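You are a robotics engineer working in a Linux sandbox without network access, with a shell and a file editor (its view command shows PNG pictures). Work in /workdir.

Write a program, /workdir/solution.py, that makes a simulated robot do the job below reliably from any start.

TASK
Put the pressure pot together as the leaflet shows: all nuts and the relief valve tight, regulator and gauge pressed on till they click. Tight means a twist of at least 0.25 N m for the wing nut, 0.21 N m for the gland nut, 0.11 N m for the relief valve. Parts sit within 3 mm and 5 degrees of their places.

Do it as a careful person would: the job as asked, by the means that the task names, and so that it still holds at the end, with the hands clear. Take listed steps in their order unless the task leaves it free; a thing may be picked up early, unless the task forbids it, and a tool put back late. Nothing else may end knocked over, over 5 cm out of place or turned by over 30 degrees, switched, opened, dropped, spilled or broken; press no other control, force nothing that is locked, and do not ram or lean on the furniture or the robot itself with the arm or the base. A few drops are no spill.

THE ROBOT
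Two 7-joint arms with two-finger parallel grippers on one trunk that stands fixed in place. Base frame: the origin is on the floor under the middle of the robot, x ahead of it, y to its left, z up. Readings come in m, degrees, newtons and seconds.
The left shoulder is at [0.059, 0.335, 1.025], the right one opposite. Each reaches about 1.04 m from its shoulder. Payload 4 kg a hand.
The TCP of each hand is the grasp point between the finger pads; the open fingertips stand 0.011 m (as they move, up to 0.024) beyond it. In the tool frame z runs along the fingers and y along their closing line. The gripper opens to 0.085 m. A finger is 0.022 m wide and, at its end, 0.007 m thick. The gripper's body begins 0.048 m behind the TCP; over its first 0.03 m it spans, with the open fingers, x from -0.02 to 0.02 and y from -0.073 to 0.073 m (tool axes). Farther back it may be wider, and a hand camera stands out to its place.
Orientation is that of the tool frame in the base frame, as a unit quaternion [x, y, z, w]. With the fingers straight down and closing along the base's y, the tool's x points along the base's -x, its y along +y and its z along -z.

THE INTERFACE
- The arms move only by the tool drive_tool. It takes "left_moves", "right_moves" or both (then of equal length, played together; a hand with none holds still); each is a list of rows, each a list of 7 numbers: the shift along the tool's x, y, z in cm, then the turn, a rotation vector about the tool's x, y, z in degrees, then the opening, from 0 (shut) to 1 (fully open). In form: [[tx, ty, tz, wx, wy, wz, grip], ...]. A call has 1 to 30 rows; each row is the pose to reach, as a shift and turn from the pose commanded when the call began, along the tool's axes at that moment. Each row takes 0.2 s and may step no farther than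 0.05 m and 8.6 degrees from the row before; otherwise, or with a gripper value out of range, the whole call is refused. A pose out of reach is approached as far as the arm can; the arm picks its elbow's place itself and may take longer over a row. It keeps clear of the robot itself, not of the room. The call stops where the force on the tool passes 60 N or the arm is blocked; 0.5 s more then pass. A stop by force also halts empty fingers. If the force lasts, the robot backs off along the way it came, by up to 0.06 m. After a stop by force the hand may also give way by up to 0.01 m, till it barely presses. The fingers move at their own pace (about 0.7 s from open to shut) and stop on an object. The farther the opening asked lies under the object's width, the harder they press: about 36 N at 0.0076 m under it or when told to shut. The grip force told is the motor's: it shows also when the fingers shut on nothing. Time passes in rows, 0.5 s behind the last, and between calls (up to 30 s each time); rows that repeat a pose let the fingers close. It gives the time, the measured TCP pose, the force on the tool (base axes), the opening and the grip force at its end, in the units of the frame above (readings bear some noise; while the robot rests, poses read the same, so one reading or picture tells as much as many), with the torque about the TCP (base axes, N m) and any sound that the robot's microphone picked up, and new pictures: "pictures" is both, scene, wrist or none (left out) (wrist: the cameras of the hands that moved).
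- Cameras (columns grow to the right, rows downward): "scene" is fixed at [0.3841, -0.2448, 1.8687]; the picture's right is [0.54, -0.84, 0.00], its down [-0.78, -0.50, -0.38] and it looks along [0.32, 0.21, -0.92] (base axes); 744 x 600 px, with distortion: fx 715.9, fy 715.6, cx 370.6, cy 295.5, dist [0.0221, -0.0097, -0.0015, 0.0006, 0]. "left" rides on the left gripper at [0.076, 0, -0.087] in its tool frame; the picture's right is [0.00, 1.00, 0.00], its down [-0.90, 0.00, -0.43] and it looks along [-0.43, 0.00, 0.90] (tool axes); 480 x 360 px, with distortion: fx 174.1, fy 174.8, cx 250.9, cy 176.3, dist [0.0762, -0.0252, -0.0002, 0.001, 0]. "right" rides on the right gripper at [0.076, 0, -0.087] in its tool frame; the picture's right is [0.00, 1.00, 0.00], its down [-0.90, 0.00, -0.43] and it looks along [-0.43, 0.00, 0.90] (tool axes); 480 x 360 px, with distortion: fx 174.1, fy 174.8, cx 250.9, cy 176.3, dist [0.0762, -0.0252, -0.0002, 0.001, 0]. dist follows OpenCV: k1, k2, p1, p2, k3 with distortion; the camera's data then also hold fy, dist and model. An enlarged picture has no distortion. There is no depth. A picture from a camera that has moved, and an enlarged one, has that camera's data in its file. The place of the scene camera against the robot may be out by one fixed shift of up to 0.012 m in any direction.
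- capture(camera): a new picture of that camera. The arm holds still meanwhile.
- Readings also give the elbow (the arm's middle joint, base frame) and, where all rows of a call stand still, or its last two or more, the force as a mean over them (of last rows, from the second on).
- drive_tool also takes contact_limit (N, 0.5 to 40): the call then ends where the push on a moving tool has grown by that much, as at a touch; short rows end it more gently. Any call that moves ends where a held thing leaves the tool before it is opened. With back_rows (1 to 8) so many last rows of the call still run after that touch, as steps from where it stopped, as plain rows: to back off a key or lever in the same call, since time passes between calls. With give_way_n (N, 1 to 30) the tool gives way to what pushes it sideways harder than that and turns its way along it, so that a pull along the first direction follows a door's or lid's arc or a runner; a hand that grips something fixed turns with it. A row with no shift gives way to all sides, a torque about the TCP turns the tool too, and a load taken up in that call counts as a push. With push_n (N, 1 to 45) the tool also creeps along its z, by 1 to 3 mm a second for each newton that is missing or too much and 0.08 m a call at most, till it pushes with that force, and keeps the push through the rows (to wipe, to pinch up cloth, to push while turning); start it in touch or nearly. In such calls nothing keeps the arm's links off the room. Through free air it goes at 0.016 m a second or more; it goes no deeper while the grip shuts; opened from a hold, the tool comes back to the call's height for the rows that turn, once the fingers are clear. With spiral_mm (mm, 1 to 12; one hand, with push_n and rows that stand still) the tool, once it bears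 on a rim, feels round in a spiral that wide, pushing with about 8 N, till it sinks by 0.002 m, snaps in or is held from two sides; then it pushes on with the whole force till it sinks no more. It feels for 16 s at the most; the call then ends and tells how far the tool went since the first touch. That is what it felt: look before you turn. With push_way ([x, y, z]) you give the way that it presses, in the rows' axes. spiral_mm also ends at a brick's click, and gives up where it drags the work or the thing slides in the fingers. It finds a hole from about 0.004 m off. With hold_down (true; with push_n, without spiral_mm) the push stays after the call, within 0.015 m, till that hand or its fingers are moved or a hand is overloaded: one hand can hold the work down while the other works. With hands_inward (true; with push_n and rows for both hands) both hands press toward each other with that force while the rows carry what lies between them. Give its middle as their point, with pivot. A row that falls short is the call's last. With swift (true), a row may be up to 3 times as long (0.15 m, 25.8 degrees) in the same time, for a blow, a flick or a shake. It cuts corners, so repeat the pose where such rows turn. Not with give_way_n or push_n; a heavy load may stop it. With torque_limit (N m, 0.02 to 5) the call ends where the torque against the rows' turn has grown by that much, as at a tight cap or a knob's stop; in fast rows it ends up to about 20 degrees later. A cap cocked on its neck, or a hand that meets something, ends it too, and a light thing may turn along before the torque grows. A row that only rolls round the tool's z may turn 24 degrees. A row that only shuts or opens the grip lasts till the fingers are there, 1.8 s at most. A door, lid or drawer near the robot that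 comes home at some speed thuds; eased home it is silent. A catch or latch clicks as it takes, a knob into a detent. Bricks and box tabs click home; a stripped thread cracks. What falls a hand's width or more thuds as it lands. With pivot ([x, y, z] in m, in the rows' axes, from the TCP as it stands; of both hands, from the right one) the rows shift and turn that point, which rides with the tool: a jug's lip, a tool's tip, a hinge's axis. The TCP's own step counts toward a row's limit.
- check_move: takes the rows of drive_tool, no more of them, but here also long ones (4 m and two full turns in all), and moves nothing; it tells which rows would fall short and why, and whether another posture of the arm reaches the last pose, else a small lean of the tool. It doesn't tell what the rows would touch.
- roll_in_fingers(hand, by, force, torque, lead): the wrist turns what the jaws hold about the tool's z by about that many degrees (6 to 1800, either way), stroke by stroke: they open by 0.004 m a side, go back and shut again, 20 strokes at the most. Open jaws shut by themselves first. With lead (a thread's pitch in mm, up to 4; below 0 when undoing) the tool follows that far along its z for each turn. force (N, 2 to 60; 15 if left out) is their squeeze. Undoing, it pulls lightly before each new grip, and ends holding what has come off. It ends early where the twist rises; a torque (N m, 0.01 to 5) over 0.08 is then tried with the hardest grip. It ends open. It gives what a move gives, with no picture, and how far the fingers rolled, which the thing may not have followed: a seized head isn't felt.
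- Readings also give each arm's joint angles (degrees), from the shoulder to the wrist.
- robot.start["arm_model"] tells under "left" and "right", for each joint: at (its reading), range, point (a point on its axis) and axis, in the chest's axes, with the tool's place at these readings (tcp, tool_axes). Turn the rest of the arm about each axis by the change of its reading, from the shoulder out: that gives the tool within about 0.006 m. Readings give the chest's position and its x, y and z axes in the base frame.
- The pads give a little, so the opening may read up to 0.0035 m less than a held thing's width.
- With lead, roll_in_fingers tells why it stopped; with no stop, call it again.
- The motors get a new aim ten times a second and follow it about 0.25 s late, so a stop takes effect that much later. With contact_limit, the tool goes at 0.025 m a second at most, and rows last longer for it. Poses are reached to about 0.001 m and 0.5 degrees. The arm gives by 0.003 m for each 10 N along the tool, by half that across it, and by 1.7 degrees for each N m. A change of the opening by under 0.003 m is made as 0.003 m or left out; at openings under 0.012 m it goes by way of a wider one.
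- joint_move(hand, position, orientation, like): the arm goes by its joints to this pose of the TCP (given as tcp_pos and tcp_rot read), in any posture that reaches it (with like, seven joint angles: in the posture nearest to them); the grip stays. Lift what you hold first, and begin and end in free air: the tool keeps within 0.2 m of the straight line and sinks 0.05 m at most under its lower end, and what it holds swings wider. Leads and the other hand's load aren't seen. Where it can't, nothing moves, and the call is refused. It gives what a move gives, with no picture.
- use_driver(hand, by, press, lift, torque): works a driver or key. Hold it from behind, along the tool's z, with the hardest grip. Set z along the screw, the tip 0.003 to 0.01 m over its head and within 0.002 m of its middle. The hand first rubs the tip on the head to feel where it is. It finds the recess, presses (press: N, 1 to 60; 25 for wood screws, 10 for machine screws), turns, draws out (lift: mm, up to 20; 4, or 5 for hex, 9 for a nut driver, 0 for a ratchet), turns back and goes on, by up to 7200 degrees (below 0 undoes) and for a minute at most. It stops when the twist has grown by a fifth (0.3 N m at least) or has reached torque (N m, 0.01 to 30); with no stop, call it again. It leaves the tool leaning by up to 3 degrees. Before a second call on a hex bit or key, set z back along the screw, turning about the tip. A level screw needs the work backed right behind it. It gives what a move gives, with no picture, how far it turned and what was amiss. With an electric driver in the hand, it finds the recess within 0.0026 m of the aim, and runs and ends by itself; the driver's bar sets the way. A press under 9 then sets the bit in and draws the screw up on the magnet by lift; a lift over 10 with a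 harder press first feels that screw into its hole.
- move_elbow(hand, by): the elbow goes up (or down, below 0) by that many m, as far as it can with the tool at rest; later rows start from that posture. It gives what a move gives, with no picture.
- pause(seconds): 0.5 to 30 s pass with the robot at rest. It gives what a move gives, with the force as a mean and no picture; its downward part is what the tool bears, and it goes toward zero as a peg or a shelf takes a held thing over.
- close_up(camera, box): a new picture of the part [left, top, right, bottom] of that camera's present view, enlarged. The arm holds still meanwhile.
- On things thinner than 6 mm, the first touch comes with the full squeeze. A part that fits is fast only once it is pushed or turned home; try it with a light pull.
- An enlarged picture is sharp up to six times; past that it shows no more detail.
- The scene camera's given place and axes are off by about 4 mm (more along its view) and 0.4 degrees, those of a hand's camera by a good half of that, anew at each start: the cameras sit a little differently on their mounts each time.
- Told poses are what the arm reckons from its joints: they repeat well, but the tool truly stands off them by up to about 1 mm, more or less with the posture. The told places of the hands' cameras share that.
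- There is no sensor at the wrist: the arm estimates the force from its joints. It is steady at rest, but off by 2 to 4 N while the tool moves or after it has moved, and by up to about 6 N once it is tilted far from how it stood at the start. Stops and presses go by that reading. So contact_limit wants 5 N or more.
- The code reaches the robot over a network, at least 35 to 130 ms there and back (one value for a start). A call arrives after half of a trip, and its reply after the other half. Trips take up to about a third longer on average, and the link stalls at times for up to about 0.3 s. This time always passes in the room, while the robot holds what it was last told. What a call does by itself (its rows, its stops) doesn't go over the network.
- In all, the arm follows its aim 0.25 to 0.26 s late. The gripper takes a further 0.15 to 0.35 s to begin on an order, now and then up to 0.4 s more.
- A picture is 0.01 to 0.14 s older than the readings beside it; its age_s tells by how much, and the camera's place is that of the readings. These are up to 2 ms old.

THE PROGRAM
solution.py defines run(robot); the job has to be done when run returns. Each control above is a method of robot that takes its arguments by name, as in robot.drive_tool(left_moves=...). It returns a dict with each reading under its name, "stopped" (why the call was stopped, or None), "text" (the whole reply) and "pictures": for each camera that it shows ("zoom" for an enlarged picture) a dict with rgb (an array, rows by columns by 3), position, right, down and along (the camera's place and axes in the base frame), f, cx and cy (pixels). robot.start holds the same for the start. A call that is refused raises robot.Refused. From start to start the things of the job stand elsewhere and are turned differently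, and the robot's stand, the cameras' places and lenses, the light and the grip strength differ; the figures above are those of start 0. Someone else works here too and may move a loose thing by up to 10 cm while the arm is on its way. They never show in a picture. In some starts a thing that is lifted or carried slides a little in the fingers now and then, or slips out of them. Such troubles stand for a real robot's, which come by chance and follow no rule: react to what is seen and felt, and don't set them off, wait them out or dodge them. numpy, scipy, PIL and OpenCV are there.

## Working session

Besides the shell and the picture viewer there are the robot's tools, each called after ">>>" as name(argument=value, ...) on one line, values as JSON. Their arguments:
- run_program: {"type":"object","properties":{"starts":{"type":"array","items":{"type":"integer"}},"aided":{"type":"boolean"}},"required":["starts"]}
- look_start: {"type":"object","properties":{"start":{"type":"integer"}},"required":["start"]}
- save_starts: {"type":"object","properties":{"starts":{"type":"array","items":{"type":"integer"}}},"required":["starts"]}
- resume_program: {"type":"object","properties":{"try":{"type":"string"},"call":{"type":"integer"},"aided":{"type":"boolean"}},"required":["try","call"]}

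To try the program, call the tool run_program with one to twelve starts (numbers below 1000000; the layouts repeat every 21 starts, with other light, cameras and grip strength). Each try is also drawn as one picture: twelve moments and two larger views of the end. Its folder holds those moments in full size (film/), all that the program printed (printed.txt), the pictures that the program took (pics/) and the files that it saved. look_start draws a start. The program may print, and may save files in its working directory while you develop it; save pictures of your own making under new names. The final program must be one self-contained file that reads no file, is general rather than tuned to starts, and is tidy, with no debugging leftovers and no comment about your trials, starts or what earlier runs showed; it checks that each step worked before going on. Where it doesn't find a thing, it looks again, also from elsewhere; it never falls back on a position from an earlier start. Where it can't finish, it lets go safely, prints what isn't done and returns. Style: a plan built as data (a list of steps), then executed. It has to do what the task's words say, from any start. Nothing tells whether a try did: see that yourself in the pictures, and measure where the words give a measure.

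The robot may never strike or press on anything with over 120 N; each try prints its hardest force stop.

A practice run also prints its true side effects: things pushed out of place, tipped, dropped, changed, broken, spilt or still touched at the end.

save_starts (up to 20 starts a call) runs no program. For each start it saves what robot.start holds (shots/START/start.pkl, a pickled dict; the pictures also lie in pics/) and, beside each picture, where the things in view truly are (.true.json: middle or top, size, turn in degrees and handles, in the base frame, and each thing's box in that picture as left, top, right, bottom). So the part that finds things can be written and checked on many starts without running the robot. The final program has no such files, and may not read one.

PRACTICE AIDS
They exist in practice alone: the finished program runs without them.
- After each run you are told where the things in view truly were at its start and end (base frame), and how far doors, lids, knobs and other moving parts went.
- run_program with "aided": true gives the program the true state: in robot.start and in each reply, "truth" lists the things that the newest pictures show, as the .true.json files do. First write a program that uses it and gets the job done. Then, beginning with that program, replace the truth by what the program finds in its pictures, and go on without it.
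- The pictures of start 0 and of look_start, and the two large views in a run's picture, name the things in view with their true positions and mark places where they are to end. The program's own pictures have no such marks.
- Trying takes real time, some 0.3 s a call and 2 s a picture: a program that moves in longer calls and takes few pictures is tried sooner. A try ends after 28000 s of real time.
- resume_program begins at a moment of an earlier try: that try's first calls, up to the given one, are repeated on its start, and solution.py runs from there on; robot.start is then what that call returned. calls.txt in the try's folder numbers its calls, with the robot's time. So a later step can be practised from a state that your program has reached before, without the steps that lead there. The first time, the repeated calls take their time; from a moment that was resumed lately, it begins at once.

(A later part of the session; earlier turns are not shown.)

```bash
cd /workdir && cat src/75_job* src/80_run*
```

```text
# ---------------------------------------------------------------- doing it

@dataclass
class Work:
    """How far a step has come."""
    step: Step
    part: Part
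    failed: list = field(default_factory=list)       # the tool's axes in the grasps tried
    hand: Hand = None                                # that put the part on
    grasp: Pose = None                               # where its tool last held it, in the pot's frame
    stroke: float = 0                                # degrees that the wrist may still turn it on
    fast: bool = False                               # felt to be tight, or heard to click


class Job(Crew):
    def prepare(self):
        """Finds everything, brings the pot into reach and calibrates the cameras on it."""
        self.search()
        self.bench.note_homes()
        self.persist(self.draw_pot)
        self.calibrate_all()

    def calibrate_all(self):
        for hand in sorted(self.hands.values(), key=lambda hand: flat(hand.aim.p - self.pot.pose.p)):
            self.persist(lambda: self.calibrate(hand))

    def persist(self, action, attempts=7):
        """Does an action, putting things right and trying again if it goes wrong."""
        trouble = None
        for _ in range(attempts):
            try:
                if trouble:
                    self.recover()
                return action()
            except Trouble as new:
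                print(f"trouble: {new}")
                trouble = new
        raise trouble

    def recover(self):
        """Frees the hands and finds what is missing."""
        for hand in self.hands.values():
            if hand.lost_load:
                part = hand.load.part
                part.pose, part.missing = Pose.upright((hand.pose @ hand.load.pose).at_height(BENCH).p), True
                hand.load = None
            elif hand.load and not self.pot.missing:
                self.put_back(hand)
        pot_moved = self.pot.missing
        self.search()
        if pot_moved:
            self.draw_pot()

    def put_back(self, hand):
        """Sets the load down where it can be taken anew."""
        load, part = hand.load, hand.load.part
        goal = Pose(self.bench.free_spot(hand.side), part.home.R) if GRIPS[part.kind].pegged else part.home
        goal = max((goal.spun(yaw) for yaw in range(0, 360, 15)), key=lambda goal: self.bench.ease(hand.side, load, goal))
        rise = 0.045 if part.kind == "tube" else 0.02
        self.travel(hand, goal.shifted(UP * (rise + 0.02)) @ load.pose.inverse())
        part.pose = self.lower(hand, goal, rise, 0, 4 * MM, slack=0.012)
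        hand.load = None
        hand.set_fingers(load.gap + 0.012)

    def clear_hands(self):
        """Sets down what the hands still hold, and takes them away from the work."""
        for hand in sorted(self.hands.values(), key=lambda hand: hand.aim.p[2]):
            with suppress(Trouble):
                if hand.load and not hand.lost_load:
                    self.put_back(hand)
            with suppress(Trouble):
                if hand.load and not hand.lost_load:
                    hand.touch(hand.aim.at_height(BENCH + 0.025))
                    hand.set_fingers(hand.gap + 0.012)
                hand.load = None
                self.park(hand)

    def draw_pot(self, wanted=None):
        """Slides the pot to where the hands can work on it."""
        hand = self.free_hand(self.pot.pose.p + (0, -0.03, 0))
        self.measure_pot(hand)
        spot = self.bench.best_spot(wanted)
        for _ in range(3):
            if self.bench.spot_margin(self.pot.pose.p, wanted) > min(self.bench.spot_margin(spot, wanted) - 2.5 * MM, 0.012):
                return
            (self.slide_open_pot if self.pot.kind == "pot" else self.slide_closed_pot)(hand, spot - self.pot.pose.p)
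            self.pot.pose = self.pot.pose.shifted(spot - self.pot.pose.p)
            self.measure_pot(hand)

    def slide_open_pot(self, hand, by):
        """Tows it with two fingers behind its near wall."""
        way, tools = unit(by), []
        for lean, turned in product((0, 10, 20, 30), (0, 180)):
            R = turn(np.cross(unit((self.pot.pose.p - SHOULDERS[hand.side]) * [1, 1, 0]), UP), lean) @ tool_axes(heading(by) + turned)
            tools.append(Pose(self.pot.pose.p + UP * 0.086 + way * 0.028 - R[:, 2] * 0.02, R))
        tool = max(tools, key=lambda tool: min(reach_left(hand.side, tool.shifted(UP * 0.07)), 0.004, spin_left(hand.side, tool) * MM))
        hand.opening = 0.05
        self.travel(hand, tool.shifted(UP * 0.05))
        self.sight_again(hand)
        if not hand.move(tool, contact_limit=10):
            raise Lost(self.pot)
        hand.shift(by + way * 0.018, pace=0.008)
        hand.shift(way * -0.015)

    def sight_again(self, hand):
        """Makes sure that the pot hasn't been moved."""
        before = self.pot.pose
        self.sight(hand, self.pot, 0.012, 20)
        if flat(self.pot.pose.p - before.p) > 0.008:
            raise Lost(self.pot)

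    def slide_closed_pot(self, hand, by):
        """Takes it by the boss of its lid."""
        pot, grip = self.pot.pose, GRIPS["lid"]
        tools = [pot.shifted(UP * LID_SEAT * MM) @ grasp_on(grip, yaw, 0) for yaw in range(0, 360, 10)]
        tool = max(tools, key=lambda tool: min(self.bench.room_for(tool, 0.038, None), spin_left(hand.side, tool) * MM))
        hand.opening = 0.038
        self.travel(hand, tool.shifted(UP * 0.06))
        self.sight_again(hand)
        if not hand.move(tool, contact_limit=10):
            raise Lost(self.pot)
        hand.set_fingers(0)
        hand.shift(by, pace=0.005)
        hand.set_fingers(0.038)

    # ------------------------------------------------------------ taking and bringing

    def approach(self, work):
        """Brings a hand over a part and looks at it. Gives the hand, its grasp on the part and the picture."""
        part, grip = work.part, GRIPS[work.part.kind]
        for _ in range(4):
            room, side, grasp = self.bench.best_grasp(work.step, part, work.failed)
            if room < 1.5 * MM and flat(part.pose.p - self.pot.pose.p) < 0.125:
                self.draw_pot(part)
                room, side, grasp = self.bench.best_grasp(work.step, part, work.failed)
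            if room < -1.5 * MM:
                break
            hand, before = self.hands[side], part.pose
            self.take_turn(hand)
            hand.opening = (grip.width + 2 * grip.room) * MM
            tool = part.pose @ grasp
            high = tool.at_height(self.bench.safe_height(tool, tool))
            vantage = self.bench.vantage(side, part, high, overhead=work.step.way == "press_on")
            self.travel(hand, vantage)
            view = self.sight(hand, part, 0.015)
            if flat(part.pose.p - before.p) < 0.008 and abs(wrap(part.pose.yaw - before.yaw, part.shape.period)) < 10:
                part.pose = Pose(part.pose.p, before.R).spun(wrap(part.pose.yaw - before.yaw, part.shape.period))
                if vantage is not high:
                    self.travel(hand, high)
                return hand, grasp, view
        raise Lost(part)

    def pick(self, work):
        hand, grasp, view = self.approach(work)
        part, grip, views = work.part, GRIPS[work.part.kind], [view]
        shows = self.bench.viewer(part)
        work.failed.append(hand.aim.R)
        hand.move((part.pose @ grasp).shifted(UP * max(0.02, part.shape.height - grip.tips * MM + 0.008)))
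        if shows(hand.pose) > 0.7:
            views.append(self.sight(hand, part, 0.005, 0))
        self.settle(part, views)
        tool = part.pose @ grasp
        hand.touch(tool)
        if hand.pose.p[2] > tool.p[2] + 2.7 * MM:
            raise Trouble(f"the fingers met something beside the {part.kind}")
        hand.set_fingers(max(grip.width - grip.squeeze, 0) * MM)
        if not max(grip.width - 3, 1) * MM < hand.gap < (grip.width + 3) * MM:
            hand.set_fingers((grip.width + 2 * grip.room) * MM)
            raise Trouble(f"the fingers didn't close on the {part.kind}")
        inside = hand.pose.inverse() @ part.pose
        inside.p[1] = grasp.inverse().p[1]
        hand.load, part.pose = Load(part, inside, hand.gap), None
        if shows(hand.pose) > 0.7:
            self.check_load(hand)
        hand.go(hand.aim.shifted(UP * 0.015), pace=0.01)
        return hand

    @staticmethod
    def settle(part, views):
        """Fixes a standing part's height from all pictures, and its place from the nearest one."""
        pose = fit(views, part.shape, part.pose, (0.02, 0.02, 0.004, 0, 0, 0.1)).pose
        level = part.levels[np.argmin(np.abs(part.levels - pose.p[2]))]
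        if abs(level - pose.p[2]) < 3 * MM:
            pose = pose.at_height(level)
        part.pose = fit(views[-1:], part.shape, pose, (0.02, 0.02, 0.0002, 0, 0, 0.1)).pose

    def line_up(self, hand, step):
        """Carries the load to just over its place. Gives its seat in the base frame."""
        load = hand.load
        self.take_turn(hand)
        seat = self.bench.best_seat(step, hand.side, load)[1]
        over = (self.pot.pose @ seat).shifted(UP * ((step.mouth - step.at[2]) * MM + 0.025))
        tool = over @ load.pose.inverse()
        aside = unit(tool.R[:, 0] * [1, 1, 0]) * -(0.06 if step.kind == "lid" else 0.025)
        high = tool.shifted(aside).at_height(max(tool.p[2], self.bench.safe_height(hand.aim, tool, load)))
        self.carry(hand, high)
        self.check_load(hand)
        if high.p[2] > tool.p[2] + 0.015:
            hand.go(over.shifted(aside) @ load.pose.inverse(), pace=0.03)
            self.check_load(hand)
        if load.part.big:
            self.check_pot(hand)
            return self.pot.pose @ seat
        view = self.check_pot(hand, self.pot.pose(np.array([*step.at[:2], min(step.mouth - 8, 130)]) * MM) + BALL * 0.042)
        mouth = self.pot.shape.near(step.at, 14)
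        return fit([view], mouth, self.pot.pose, (0.001, 0.001, 0.0002, 0, 0, 0), reach=1.2 * MM).pose @ seat

    def lower(self, hand, goal, rise, short, beyond, slack):
        """Lowers the load from `rise` over its goal to `short` over it, or by `beyond` more if it doesn't
        touch. Where it is held up by over `slack`, it tries a little aside. Gives the goal that worked."""
        load = hand.load
        along, across = unit(hand.aim.R[:, 0] * [1, 1, 0]), hand.aim.R[:, 1]
        for tries, (a, b) in enumerate([(0, 0), (0, 0), (1, 0), (-1, 0), (0, 1), (0, -1), (2, 0), (-2, 0)]):
            aim = goal.shifted((a * along + b * across) * 0.9 * MM)
            if tries:
                hand.shift(UP * 0.008, pace=0.01)
                self.check_load(hand)
            for height in (0.012, 0.002):
                hand.go(aim.shifted(UP * (rise + height)) @ load.pose.inverse(), pace=0.02)
            hand.touch(aim.shifted(UP * (short - beyond)) @ load.pose.inverse())
            hand.check_hold()
            if (hand.pose @ load.pose).p[2] - goal.p[2] < short + slack:
                return aim
        raise Trouble(f"the {load.part.kind} doesn't go on")

    def put_on(self, work, beyond=3 * MM):
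        """Brings the part onto its place, and still holds it there."""
        step = work.step
        hand = next((hand for hand in self.hands.values() if hand.load), None) or self.pick(work)
        rise, short = (step.mouth - step.at[2]) * MM, step.short * MM
        goal = self.lower(hand, self.line_up(hand, step), rise, short, beyond, np.clip((rise - short) / 2, 1.7 * MM, 4 * MM))
        work.part.seat, work.hand, work.fast, hand.load = self.pot.pose.inverse() @ goal, hand, False, None

    def let_go(self, work):
        step = work.step
        work.grasp = self.pot.pose.inverse() @ work.hand.aim
        work.hand.set_fingers((step.thread.swing if step.thread else GRIPS[step.kind].width + 7) * MM)

    def grip_again(self, work):
        hand, tool = work.hand, self.pot.pose @ work.grasp
        hand.opening = (work.step.thread.swing if work.step.thread else GRIPS[work.step.kind].width + 7) * MM
        self.travel(hand, tool.shifted(UP * 0.03))
        hand.touch(tool)
        hand.set_fingers(0)

    def inspect(self, work):
        """Makes sure that a part is on its place. Gives how far it stands above its seat."""
        hand, step, part, shape = work.hand, work.step, work.part, work.part.shape
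        tool, pressed = self.pot.pose @ work.grasp, step.way == "press_on"
        top = self.bench.place_of(part).p[2] + shape.height + (0.09 if part.big else 0.035)
        tool = tool.at_height(max(top, self.bench.safe_height(tool, tool)))
        self.take_turn(hand)
        self.travel(hand, tool)
        if pressed and not work.fast:
            self.travel(hand, self.bench.vantage(hand.side, part, tool, overhead=True))
        if step.kind != "lid":
            self.check_pot(hand)
            part.seat = Pose(np.array(step.at) * MM, part.seat.R)
        goal = self.bench.place_of(part)
        view = self.look(hand, outline(shape, goal, 0.015), part)
        goal = find_yaw(view, shape, goal, 180 if step.thread else 45 if pressed and not work.fast else 0)
        play = 0.001 if part.big else 0.0002
        seen = max((fit([view], shape, goal.shifted(UP * rise * MM), (play, play, 0.003, 0.02, 0.02, 0.1))
                    for rise in (0, 2.5, 5, 8)), key=lambda seen: seen.quality)
        if seen.quality < CLEAR or flat(seen.pose.p - goal.p) > 2.2 * MM or seen.pose.tilt > 4:
            part.pose, part.seat = seen.pose, None
            raise Lost(part)
        part.seat = self.pot.pose.inverse() @ Pose.upright(goal.p, seen.pose.yaw)
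        return seen.pose.p[2] - goal.p[2]

    # ------------------------------------------------------------ the ways to fit a part

    def run_round(self, work):
        """Runs the shut fingertips round inside a ring, so that it drops over the lip everywhere."""
        hand, ring = work.hand, self.bench.place_of(work.part)
        middle = Pose(ring.p + UP * (0.0036 + tip_length(0)), tool_axes(swing_and_twist(hand.aim.R)[1]))
        poses = []
        for angle in range(0, 460, 11):
            corner = np.abs(toward(angle) @ middle.R) @ FINGERTIPS
            touching = np.sqrt(0.0664 ** 2 - FINGERTIPS @ FINGERTIPS + corner ** 2) - corner
            poses.append(middle.shifted(toward(angle) * (touching - 0.012 * max(1 - angle / 90, 0) ** 2)))
        hand.go(hand.aim.shifted(UP * 0.03))
        hand.opening = 0
        self.travel(hand, poses[0], z=hand.aim.p[2])
        hand.follow(poses[1:] + [middle.shifted((poses[-1].p - middle.p) * 0.8)], held=True)

    def lay_on(self, work, beyond, finish=None):
        part = work.part
        if not part.seat:
            self.put_on(work, beyond)
            self.let_go(work)
            if finish:
                finish(work)
        height = self.inspect(work)
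        if height > 4 * MM:
            part.pose, part.seat = self.bench.place_of(part).shifted(UP * height), None
            raise Trouble(f"the {part.kind} doesn't lie flat")

    def drop_in(self, work):
        self.lay_on(work, 0)

    def lay_round(self, work):
        self.lay_on(work, 0, self.run_round)

    def set_down(self, work):
        self.lay_on(work, 3 * MM)

    def pot_follows(self, hand, axis):
        """Whether the pot has turned along with a part, about that axis."""
        before, shape = self.pot.pose, self.pot.shape
        view = self.look(hand, outline(shape, before, 0.04), self.pot)
        give = (hand.pose.p - hand.aim.p) * [1, 1, 0]
        guess = likeliest(view, shape, [before] + [before.swung(turn(UP, -angle), axis).shifted(share * give)
                                                   for angle in np.arange(1, 50, 0.7) for share in (0, 1)])
        seen = fit([view], shape, guess, (0.003, 0.003, 0.0002, 0, 0, 0.03), reach=5 * MM)
        if seen.quality < CLEAR or wrap(before.yaw - seen.pose.yaw) < 2.5:
            return False
        self.pot.pose = seen.pose
        return True

    def tighten(self, work, free, most):
        """Turns a part down in strokes, and lets go. After `free` turns it goes on in short steps till the pot
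        turns along or the wings force the fingers apart, or, slipping on a round part, for `most` turns."""
        hand, thread, gap = work.hand, work.step.thread, work.hand.gap
        axis = self.bench.place_of(work.part).p
        free, most, gone = 360 * free, 360 * most, 0.0
        try:
            while gone < most and not work.fast:
                if work.stroke < 3:
                    hand.set_fingers(thread.swing * MM)
                    hand.twist(axis, -thread.stroke)
                    hand.set_fingers(0)
                    work.stroke += thread.stroke
                    if hand.gap < (GRIPS[work.step.kind].width - 3.5) * MM:
                        raise Trouble(f"the fingers didn't close on the {work.step.kind}")
                else:
                    running = gone < free - 1
                    asked = min(work.stroke, free - gone if running else 20)
                    angle = hand.twist(axis, asked, thread.pitch * MM, **({"torque_limit": SAFE_TWIST} if running else {}))
                    gone, work.stroke, free = gone + max(angle, 5), work.stroke - angle, free if angle == asked else 0
                gap = min(gap, hand.gap)
                if gone > free + 1:
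                    work.fast = self.pot_follows(hand, axis) or thread.winged and hand.gap > gap + 1 * MM
            work.fast = work.fast or not thread.winged
        finally:
            self.let_go(work)

    def screw_on(self, work):
        thread = work.step.thread
        if not work.part.seat:
            self.put_on(work)
            work.stroke = thread.stroke
            self.tighten(work, thread.free, thread.most)
        height = self.inspect(work)
        for _ in range(2):
            if work.fast and height < SEATED:
                break
            lag = wrap(work.part.seat.yaw + 90 - work.grasp.yaw, 180) * thread.winged
            work.grasp, work.stroke, work.fast = work.grasp.swung(turn(UP, lag), work.part.seat.p), work.stroke + lag, False
            self.grip_again(work)
            self.tighten(work, 0, max(height, 0) / MM / thread.pitch + 2)
            height = self.inspect(work)
        if not (work.fast and height < SEATED):
            raise Trouble(f"the {work.step.kind} doesn't come tight")

    @staticmethod
    def push(hand, give):
        """Pushes straight down, harder and harder, till a click or till the tool has sunk by `give`."""
        start = hand.aim
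        for depth in np.arange(0.008, 0.045, 0.006):
            going = hand.drive([start.shifted(-UP * depth)], held=True, contact_limit=40)
            clicked, sunk = hand.heard_click, start.p[2] - hand.pose.p[2]
            if clicked or not going or sunk > give:
                break
        hand.drive([start.shifted(-UP * sunk)], held=True)
        return clicked

    def push_on_top(self, work):
        hand, shape = work.hand, work.part.shape
        hand.opening = 2 * shape.solids[np.argmax(shape.solids[:, 4]), 2] - 0.008
        top = self.bench.place_of(work.part).p + UP * (shape.height + tip_length(hand.opening))
        tool = Pose(top, tool_axes(swing_and_twist(hand.aim.R)[1]))
        self.travel(hand, tool.shifted(UP * 0.015))
        hand.touch(tool.shifted(-UP * 0.002))
        work.fast = self.push(hand, 0.006) or work.fast

    def press_on(self, work):
        """Sets the part on its pin, turns it to face right, since the click locks it, and presses it home."""
        part = work.part
        if not part.seat:
            self.put_on(work)
            self.let_go(work)
        pushed = False
        for _ in range(6):
            height, askew = self.inspect(work), part.seat.yaw
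            if work.fast and height < SEATED:
                return
            if pushed and abs(askew) < 3:
                self.push_on_top(work)
                continue
            self.grip_again(work)
            if abs(askew) > 1.5:
                work.hand.twist(self.bench.place_of(part).p, askew)
                part.seat = part.seat.spun(-askew)
            if abs(askew) < 5:
                work.fast, pushed = self.push(work.hand, 0.006), True
            self.let_go(work)
        raise Trouble(f"the {work.step.kind} doesn't click")

    def do(self, step):
        loose = [part for part in self.bench.parts if part.kind == step.kind and not part.seat]
        work = Work(step, min(loose, key=lambda part: flat(part.pose.p - self.pot.pose.p)))
        self.persist(lambda: getattr(self, step.way)(work))
        if step.kind == "lid":
            self.pot.kind = "closed pot"
            self.calibrate_all()


def run(robot):
    job, undone = Job(robot), list(PLAN)
    try:
        job.prepare()
        while undone:
            job.do(undone[0])
            undone.pop(0)
    except Trouble as trouble:
        print(f"giving up: {trouble}")
    job.clear_hands()
    print("not done: " + ", ".join(step.kind for step in undone) if undone else "the pressure pot is put together")
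```

```bash
cd /workdir; cat dev/lib.py dev/dbg.py dev/full.py dev/b1.py dev/t_a.py dev/ed.py dev/surv.py dev/lg.sh
```

```text
import glob,json,pickle,sys,time
from scipy.optimize import least_squares
for _f in sorted(glob.glob('/workdir/src/*.py')): exec(compile(open(_f).read(),_f,'exec'))
np.set_printoptions(suppress=True, precision=4, linewidth=200)
def loadpic(path):
    p=json.load(open(path+'.json')); p['rgb']=cv2.imread(path+'.png')[...,::-1].copy(); return p
def overlay(view,shape,pose,text='',k=1,im=None,marks=True):
    if im is None: im=cv2.resize(np.ascontiguousarray(view.rgb[...,::-1]),None,fx=k,fy=k,interpolation=cv2.INTER_CUBIC)
    e=seen_edges(view,shape,pose)
    for u in view.project(pose(e[:,:3])): cv2.circle(im,tuple(int(round(((c+0.5)*k-0.5)*16)) for c in u),12,(255,0,255),-1,cv2.LINE_AA,4)
    cv2.putText(im,text,(4,16),0,0.5,(0,255,255),1)
    return im
def sheet(ims,cols,W=480,path='/tmp/a.png'):
    ims=[cv2.resize(i,(W,W*3//4),interpolation=cv2.INTER_AREA) for i in ims]
    while len(ims)%cols: ims.append(np.zeros_like(ims[0]))
    cv2.imwrite(path,np.vstack([np.hstack(ims[i:i+cols]) for i in range(0,len(ims),cols)]))
def ps(p): return '(%.1f %.1f %.1f) yaw %.1f tilt %.1f'%(*(p.p*1000),p.yaw,p.tilt)
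def ring_stats(view,shape,pose,reach=1.5*MM,marks=False):
    e=seen_edges(view,shape,pose)
    miss,sl,clear,pix=edge_misses(view,e,pose,reach,pose.R)
    P=pose(e[:,:3]); uv=view.project(P); _,n,_,_=steps_across(view,e,pose,2)
    per=np.sum((view.project(pose(e[:,:3]+1e-4*e[:,6:9]))-uv)*n,1)/0.1
    key=np.round(np.column_stack([e[:,2]/MM,np.hypot(e[:,0],e[:,1])/MM,e[:,11]]),1); out=[]
    for k in np.unique(key,axis=0):
        m=np.all(key==k,1)
        if m.sum()>5:
            d=(miss/per)[m]; out.append('z%.1f r%.1f s%d n%d: %+.2f±%.2f c%.2f'%(*k,m.sum(),np.median(d),1.48*np.median(abs(d-np.median(d))),clear[m].mean()))
    return ' | '.join(out)
def unwrap(view,pose,z,r0,r1,k=12,W=900,marks=(),at=(0,0)):
    a=np.linspace(0,2*np.pi,W,endpoint=False); r=np.arange(r1,r0,-1/k)
    P=np.stack([r[:,None]*np.cos(a)+at[0],r[:,None]*np.sin(a)+at[1],np.full((len(r),W),z)],-1)*MM
    uv=view.project(pose(P)).astype(np.float32); im=cv2.remap(np.ascontiguousarray(view.rgb[...,::-1]),uv[...,0],uv[...,1],cv2.INTER_CUBIC)
    for m in marks: im[int((r1-m)*k),::6]=(255,0,255)
    im[-2:]=0
    return im
def dview(d,mount=np.zeros(6)):
    back=Pose(*d['tool']).inverse(); boxes=hand_boxes(d['gap'])[:10]+np.array([-1,1])[:,None]*1.2*MM
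    return View(d['pic'],Pose(*d['tool'])@CAMERA,mount,lambda p,e: behind_boxes(boxes,back(p),back(e)))
def bundle(views,make,x0,sig,solids,iters=(3,2,1,0.6,0.4),verbose=True):
    """make(x)->(mount,pose,edges). numeric bundle"""
    x=np.array(x0,float); sig=np.array(sig,float)
    for reach in iters:
        mount,pose,E=make(x); found=[]
        for v in views:
            v.remount(mount); eye=pose.inverse()(v.eye)
            fac=np.sum(unit(eye-E[:,:3])*E[:,6:9],1); keep=(E[:,11]==ALL)|(E[:,11]*fac>0)
            P=pose(E[:,:3]); keep&=~behind(solids,E[:,:3],eye,-0.7*MM)&v.shows(P)
            if v.hidden: keep&=~v.hidden(P,v.eye)
            if keep.sum()<3: continue
            miss,sl,clear,pix=edge_misses(v,E[keep],pose,reach*MM,np.eye(3)); uv,n,_,_=steps_across(v,E[keep],pose,2)
            found.append((v,keep,uv+n*miss[:,None],n,clear,pix))
        def res(x):
            mount,pose,E=make(x); out=[]
            for v,keep,uv,n,clear,pix in found:
                v.remount(mount); out.append(np.sum((v.project(pose(E[keep,:3]))-uv)*n,1)*pix/MM*np.sqrt(clear))
            return out
        r=least_squares(lambda y:np.r_[np.concatenate(res(y))/max(0.15,0.2*reach)*0.4,(y-x0)/sig],x,x_scale=sig,loss='soft_l1',f_scale=0.5,max_nfev=8); x=r.x
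    if verbose: print('per view rms',np.round([1.48*np.median(abs(o)) for o in res(x)],2))
    return x
TN={'pot':'pressure pot','liner':'pot liner','gasket':'lid gasket','lid':'pot lid','tube':'pick-up tube','washer':'clamp washer','wing nut':'wing nut','gland nut':'gland nut','valve':'relief valve','regulator':'air regulator','gauge':'air gauge','board':'nut board','block':'fittings block'}
def layout(n):
    out={}
    for m in (n%21,n%21+21):
        for f in glob.glob('/workdir/shots/%d/pics/*.true.json'%m):
            d=json.load(open(f)); d=d if isinstance(d,list) else d['things']
            for t in d:
                k=[a for a,b in TN.items() if b==t['name']]
                if not k: continue
                p=np.array(t['centre']); p[2]=t['foot_top_z'][0]; yaw=t['yaw']+90
                if k[0]=='regulator': p-=toward(yaw+90)*0.0065
                L=out.setdefault(k[0],[])
                if all(flat(q.p-p)>0.01 for q in L): L.append(Pose.upright(p,yaw))
    return out
M5=dict(right=np.array([-1.6549,0.6687,-3.9106,1.1883,-2.985,-0.9628])*MM,left=np.array([-0.1096,0.9956,1.404,0.6074,-0.6968,-0.3212])*MM)
def refine(V,rings,solids,pose,zsig=0.7,rsig=0.7,show=True):
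    """rings: list of (z,r,cue,sign,side[,at]); refine z,r with per-view shifts"""
    nR=len(rings); nV=len(V); x=np.zeros(2*nR+2+2*nV); x0=x.copy(); sig=np.r_[np.tile([zsig,rsig],nR),5,5,np.full(2*nV,0.25)]
    ns=[int(np.clip(6*r[1],36,160)) for r in rings]
    def edges(x): return np.vstack([ring(r[0]+x[2*i],r[1]+x[2*i+1],*r[2:],n=ns[i]) for i,r in enumerate(rings)])
    idx=np.repeat(np.arange(nR),ns)
    def vp(x,j): return pose.shifted(np.r_[x[2*nR:2*nR+2]+x[2*nR+2+2*j:2*nR+4+2*j],0]*MM)
    for reach in (1.0,0.7,0.5,0.3,0.25):
        E=edges(x); found=[]
        for j,v in enumerate(V):
            p=vp(x,j); eye=p.inverse()(v.eye); fac=np.sum(unit(eye-E[:,:3])*E[:,6:9],1); keep=(E[:,11]==ALL)|(E[:,11]*fac>0)
            P=p(E[:,:3]); keep&=~behind(solids,E[:,:3],eye,-1.0*MM)&v.shows(P)
            if v.hidden: keep&=~v.hidden(P,v.eye)
            if keep.sum()<3: continue
            miss,sl,clear,pix=edge_misses(v,E[keep],p,reach*MM,np.eye(3)); uv,n,_,_=steps_across(v,E[keep],p,2)
            found.append((j,keep,uv+n*miss[:,None],n,clear,pix))
        def res(x):
            E=edges(x); return np.concatenate([np.sum((V[j].project(vp(x,j)(E[keep,:3]))-uv)*n,1)*pix/MM*np.sqrt(clear) for j,keep,uv,n,clear,pix in found])
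        x=least_squares(lambda y:np.r_[res(y)/max(0.1,0.3*reach)*0.5,(y-x0)/sig],x,loss='soft_l1',f_scale=0.5,max_nfev=6).x
    r=res(x); ii=np.concatenate([idx[f[1]] for f in found]); cl=np.concatenate([f[4] for f in found])
    for i,g in enumerate(rings):
        m=ii==i
        if m.any(): print('   ',g,'-> z%.2f r%.2f  mad %.2f clear %.2f n%d'%(g[0]+x[2*i],g[1]+x[2*i+1],1.48*np.median(abs(r[m])),cl[m].mean(),m.sum()))
    print('    pos',(pose.p*1000)[:2]+x[2*nR:2*nR+2],'shifts',np.round(x[2*nR+2:],2))
def topview(v,pose,z,half,k=8):
    g=np.arange(-half,half,1/k); X,Y=np.meshgrid(g,-g)
    uv=v.project(pose(np.stack([X,Y,0*X+z],-1)*MM)).astype(np.float32); im=cv2.remap(np.ascontiguousarray(v.rgb[...,::-1]),uv[...,0],uv[...,1],cv2.INTER_CUBIC)
    for m in np.arange(-(half//5)*5,half,5): im[int((m+half)*k),::5]=(255,0,255) if m else (0,255,255); im[::5,int((m+half)*k)]=(255,0,255) if m else (0,255,255)
    return im
def looks(run):
    for f in sorted(glob.glob('/workdir/runs/%s/looks.pkl'%run)):
        with open(f,'rb') as h:
            while True:
                try: d=pickle.load(h)
                except Exception: break
                d['run']=f.split('/')[-2]; yield d
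def lview(d):
    pic=dict(d['pic']); pic['rgb']=cv2.imdecode(np.frombuffer(d['jpg'],np.uint8),1)[...,::-1].copy()
    back=Pose(*d['tool']).inverse(); boxes=hand_boxes(d['gap'])[:10]+np.array([-1,1])[:,None]*1.2*MM
    return View(pic,Pose(*d['told']),d['mount'],lambda p,e: behind_boxes(boxes,back(p),back(e)))
def tpose(name,t):
    p=np.array(t['centre']); p[2]=t['foot_top_z'][0]; yaw=t['yaw']+90
    if name=='regulator': p-=toward(yaw+90)*0.0065
    return Pose.upright(p,yaw)
def tview(d,*but):
    """view with occluders from the truth"""
    v=lview(d); fingers=v.hidden; S=[np.zeros((0,5))]
    for k,n in TN.items():
        if k in SHAPES and k not in but:
            S+=[cylinders(SHAPES[k],tpose(k,t)) for t in d['truth'].get(n,[]) if t['tilt']<10]
    S=np.vstack(S); v.hidden=lambda p,e: fingers(p,e)|behind(S,p+2.5*MM*unit(e-p),e,0.5*MM)
    return v

# ---- development logging
import pickle, time, builtins, traceback
np.set_printoptions(suppress=True, precision=4, linewidth=220)
LOG = open('log.txt', 'w')
def log(*a): builtins.print(*a, file=LOG, flush=True)
def print(*a): log('!!', *a); builtins.print(*a)
def ps(p): return '(%.1f %.1f %.1f) yaw %.1f tilt %.1f' % (*(p.p*1000), p.yaw, p.tilt)
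SPY = [None]
class Spy:
    def __init__(s, robot):
        s.r = robot; s.start = robot.start; s.Refused = robot.Refused; s.n = 0; s.truth = {}; s.note(robot.start); SPY[0] = s; s.fresh = {}
        if 'left' not in (robot.start.get('pictures') or {}) or 'right' not in robot.start['pictures']:
            s.start = dict(s.pause(seconds=0.5)); s.start['pictures'] = {c: s.capture(camera=c)['pictures'][c] for c in ('left', 'right', 'scene')}
    def note(s, r):
        seen = {}
        for t in r.get('truth', []) or []: seen.setdefault(t['name'], []).append(t)
        if r.get('pictures'): s.fresh = seen
        s.truth.update(seen)
    def __getattr__(s, name):
        def f(**k):
            r = getattr(s.r, name)(**k); s.n += 1; s.note(r); s.last = list(r['pictures'].values())[0] if r.get('pictures') else None
            h = k.get('hand') or ('left' if 'left_moves' in k else 'right' if 'right_moves' in k else None)
            if h:
                R = Rotation.from_quat(r[h+'_tcp_rot']).as_matrix(); sw, yw = swing_and_twist(R)
                opts = ' '.join('%s=%.3g' % (a[:3], b) for a, b in k.items() if not a.endswith('_moves') and a != 'hand' and b)
                extra = ' | '.join(l for l in r['text'].split('\n') if not l.startswith(('t:', 'left_', 'right_', 'chest', 'right joints allow', 'left joints allow')))
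                extra = re.sub(r'stopped in row (\d+) \(\w+ hand\): the (force|torque) (on the tool changed|grew).*?(\||$)', r'STOP-\2 row \1 ', extra)
                log('  #%d t%.0f %s %s %s' % (s.n, r['t'], h[0], name if name != 'drive_tool' else 'n%d' % len(k[h+'_moves']), opts), '(%.1f %.1f %.1f)' % tuple(np.array(r[h+'_tcp_pos'])*1000), 'yaw%.1f ln%.1f' % (yw, np.degrees(np.linalg.norm(sw))),
                    'F %.0f %.0f %.0f' % tuple(r[h+'_contact_force']), 'Mz %.2f' % r[h+'_moment'][2], 'gap%.1f/%.0f' % (r[h+'_finger_gap']*1000, r[h+'_grasp_force']), 'q%.0f,%.0f' % tuple(np.array(r[h+'_joint angles'])[[3,6]]), extra)
            return r
        return f
TN={'pot':'pressure pot','closed pot':'pressure pot','liner':'pot liner','gasket':'lid gasket','lid':'pot lid','tube':'pick-up tube','washer':'clamp washer','wing nut':'wing nut','gland nut':'gland nut','valve':'relief valve','regulator':'air regulator','gauge':'air gauge'}
def tpose(name, t):
    p=np.array(t['centre']); p[2]=t['foot_top_z'][0]; yaw=t['yaw']+90
    if name=='regulator': p-=toward(yaw+90)*0.0065
    return Pose.upright(p,yaw)
def versus(name, pose):
    ts = SPY[0].fresh.get(TN.get(name), [])
    if not ts: return ''
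    t = min(ts, key=lambda t: flat(np.array(t['centre']) - pose.p)); q = tpose(name, t)
    return 'TRUE%+.1f%+.1f%+.1f y%+.0f t%.0f' % (*((q.p - pose.p) * 1000), wrap(q.yaw - pose.yaw, SHAPES[name].period) * (SHAPES[name].marks is not None), t['tilt'])
_fit = fit; NFIT = [0]; QUIET = [0]
def fit(views, shape, pose, *a, **k):
    r = _fit(views, shape, pose, *a, **k)
    if QUIET[0]: return r
    name = [n for n, s in SHAPES.items() if s is shape]; name = name[0] if name else '?'
    import sys; who = sys._getframe(1).f_code.co_name
    if who == 'pot_follows' and abs(wrap(r.pose.yaw - sys._getframe(1).f_locals['before'].yaw)) < 0.7 and r.quality > 0.6: return r
    if who == '<genexpr>': TRIES.append((views, shape, pose, r)); return r
    NFIT[0] += 1; show(views, shape, pose, r, who, name); return r
TRIES = []
def flush(who):
    if TRIES:
        views, shape, pose, r = max(TRIES, key=lambda t: t[3].quality); pose = TRIES[0][2]
        log('  tries', ' '.join('%.2f' % t[3].quality for t in TRIES)); NFIT[0] += 1; TRIES.clear()
        show(views, shape, pose, r, who, [n for n, s in SHAPES.items() if s is shape][0])
def show(views, shape, pose, r, who, name):
    log('  fit%d %s %s' % (NFIT[0], who, name), ps(r.pose), 'q%.2f' % r.quality, 'd%+.1f%+.1f%+.1f' % tuple((r.pose.p - pose.p) * 1000), versus(name, r.pose))
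    for i, view in enumerate(views[-1:]):
        im = np.ascontiguousarray(view.rgb[..., ::-1]); e = seen_edges(view, shape, r.pose)
        for u in view.project(r.pose(e[:, :3])): cv2.circle(im, tuple(int(round(c * 16)) for c in np.clip(u, -999, 9999)), 8, (255, 0, 255), -1, cv2.LINE_AA, 4)
        cv2.putText(im, '%d %s %s q%.2f' % (NFIT[0], who, name, r.quality), (4, 16), 0, 0.5, (0, 255, 255), 1)
        cv2.imwrite('fit%03d_%d.jpg' % (NFIT[0], i), im, [cv2.IMWRITE_JPEG_QUALITY, 88])
_scan = scan
def scan(*a, **k):
    r = _scan(*a, **k)
    if not QUIET[0]: log('  scan %.2f' % r[0][0])
    return r
_cand = Crew.candidates
def candidates(*a):
    QUIET[0] = 1
    try: return _cand(*a)
    finally: QUIET[0] = 0
Crew.candidates = candidates
_assign = Crew.assign
def assign(self, found):
    parts = self.missing; _assign(self, found); SPY[0].fresh = SPY[0].truth
    for kind in {p.kind: 0 for p in parts}:
        mine = [p.pose for p in parts if p.kind == kind and not p.missing]
        c = sorted([f for f in found if f[1] == kind], key=lambda f: -f[0])
        log('  assign', kind, *['%.2f %s' % (max([f[0] for f in c if flat(f[2].p - p.p) < 0.012] or [0]), versus(kind, p) or ps(p)) for p in mine], '| next', ['%.2f (%.0f %.0f)' % (f[0], *(f[2].p[:2]*1000)) for f in c if all(flat(f[2].p - p.p) > 0.012 for p in mine)][:1])
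Crew.assign = assign
def traced(cls, name):
    f = getattr(cls, name)
    def g(self, *a, **k):
        if name not in ('check_load','check_pot'): log('>', name, *[getattr(getattr(x, 'step', x), 'kind', None) or getattr(x, 'side', '') for x in a])
        try: return f(self, *a, **k)
        finally: flush(name)
    setattr(cls, name, g)
for n in 'check_load check_pot run_round carry search calibrate draw_pot pick line_up inspect recover screw_on press_on put_back tighten grip_again push_on_top'.split():
    if hasattr(Job, n): traced(Job, n)
_look = Hand.look; LOOKS = open('looks.pkl', 'wb')
def look(self, points, others, past_load=True):
    v = _look(self, points, others, past_load); spy = SPY[0]
    import sys; f = sys._getframe(1); who = []
    while f and len(who) < 6: who.append(f.f_code.co_name); f = f.f_back
    if 'pot_follows' in who: return v
    pickle.dump(dict(n=spy.n, side=self.side, tool=(self.pose.p, self.pose.R), told=(v.told.p, v.told.R), mount=self.mount, gap=self.gap, who=who, truth=spy.fresh,
                     load=self.load and (self.load.part.kind, self.load.pose.p, self.load.pose.R), pic={k: x for k, x in spy.last.items() if k != 'rgb'},
                     jpg=cv2.imencode('.jpg', v.rgb[..., ::-1], [cv2.IMWRITE_JPEG_QUALITY, 97])[1].tobytes()), LOOKS); LOOKS.flush()
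    return v
Hand.look = look

def run(robot):
    robot=Spy(robot); job=Job(robot); first=0
    try:
        if 'STATE' in globals(): first=load_state(job)['next']
        else: job.prepare(); save_state(job,0,next=0)
        for i,step in list(enumerate(PLAN))[first:globals().get('LAST',99)]:
            if i in globals().get('SKIP',()): continue
            job.do(step); save_state(job,i+1,next=i+1)
        log('ALL DONE')
    except Exception:
        log('FAILED',traceback.format_exc()); builtins.print('FAILED')
    job.clear_hands()
"""dev build: src + dbg + x1 + extras; optional state from RUN:KEY"""
import sys,glob,base64,py_compile
parts=[open(f).read() for f in sorted(glob.glob('/workdir/src/*.py'))+['/workdir/dev/dbg.py','/workdir/dev/x1.py']]
for a in sys.argv[1:]:
    if ':' in a:
        run,key=a.split(':'); f=glob.glob('/workdir/runs/%03d_*%s/state_%s.pkl'%(int(run.split('_')[0]),'start'+run.split('_')[1] if '_' in run else '',key))[0]
        parts.append('STATE=%r\n'%open(f,'rb').read())
    else: parts.append(open(a).read())
open('/workdir/solution.py','w').write('\n'.join(parts)); py_compile.compile('/workdir/solution.py',doraise=True)

def run(robot):
    robot=Spy(robot); job=Job(robot)
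    try:
        first=load_state(job)['next']
        for i,step in list(enumerate(PLAN))[first:]:
            job.do(step); save_state(job,i+1,next=i+1)
        for hand in job.hands.values(): job.park(hand)
        log('ALL DONE')
    except Exception:
        log('FAILED',traceback.format_exc()); builtins.print('FAILED')
def sub(path, old, new, count=1):
    s=open(path).read()
    assert s.count(old)>=1, (path, old[:60])
    open(path,'w').write(s.replace(old,new,count))
def span(path, first, after, new):
    s=open(path).read(); a=s.index(first); b=s.index(after,a) if after else len(s)
    open(path,'w').write(s[:a]+new+s[b:])
S='src/20_shapes.py'; V='src/30_vision.py'; H='src/40_hand.py'; P='src/50_plan.py'; B='src/60_bench.py'; C='src/70_crew.py'; J='src/75_job.py'
"""offline: re-run the first survey of runs on their stored pictures"""
exec(open('/workdir/dev/lib.py').read())
import os,re
from multiprocessing import Pool
def one(run):
    n=int(run.split('start')[-1]); L=layout(n)
    pics=[f[:-4] for f in sorted(glob.glob(run+'/pics/*zoom.png'))][:10]
    class C(Crew):
        def __init__(s):
            s.bench=Bench(); s.pot=s.bench.pot; s.doubts=[]; s.k=0
        def look(s,hand,points,*sub):
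            p=loadpic(pics[s.k]); s.k+=1; cam=place_of_camera(p); back=(cam@CAMERA.inverse()).inverse()
            boxes=hand_boxes(FULL)[:10]+np.array([-1,1])[:,None]*1.2*MM
            return View(p,cam,np.zeros(6),lambda a,e: behind_boxes(boxes,back(a),back(e)))
        def raise_camera(s,*a): pass
    class Hd:
        load=None
        def __init__(s,side): s.side=side
    c=C(); c.hands={k:Hd(k) for k in SHOULDERS}; parts=[c.pot]+c.bench.parts; t=time.time()
    found=c.survey(parts,0.55,0.24); c.assign(found); out=[]
    for kind in dict.fromkeys(p.kind for p in parts):
        T=L[kind]; f=[x for x in found if x[1]==kind]
        true=min(max([x[0] for x in f if flat(x[2].p-q.p)<0.016]+[0]) for q in T)
        false=max([x[0] for x in f if all(flat(x[2].p-q.p)>0.016 for q in T)]+[0])
        ok=all(p.pose is not None and min(flat(p.pose.p-q.p) for q in T)<0.016 for p in parts if p.kind==kind)
        out.append('%s %2.0f/%2.0f%s'%(kind[:4],true*100,false*100,' ' if ok else '!'))
    return '%6d %s %.0fs'%(n,' '.join(out),time.time()-t)
if __name__=='__main__':
    runs=[r for a in sys.argv[1:] for r in sorted(glob.glob('/workdir/runs/%s*'%a))]
    with Pool(2) as p: print('\n'.join(p.map(one,runs)))
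#!/bin/bash
# dev/lg.sh RUN[_startN] [grep pattern] [width]
r=${1%%_*}; s=""; [[ $1 == *_* ]] && s=_start${1##*_}
for f in /workdir/runs/$(printf %03d $((10#$r)))${s:-_*}/log.txt; do [ -z "$s" ] && echo "-- $(basename $(dirname $f))"; sed -e 's/  */ /g' $f | grep -E "${2:-.}" | cut -c1-${3:-200}; done
```

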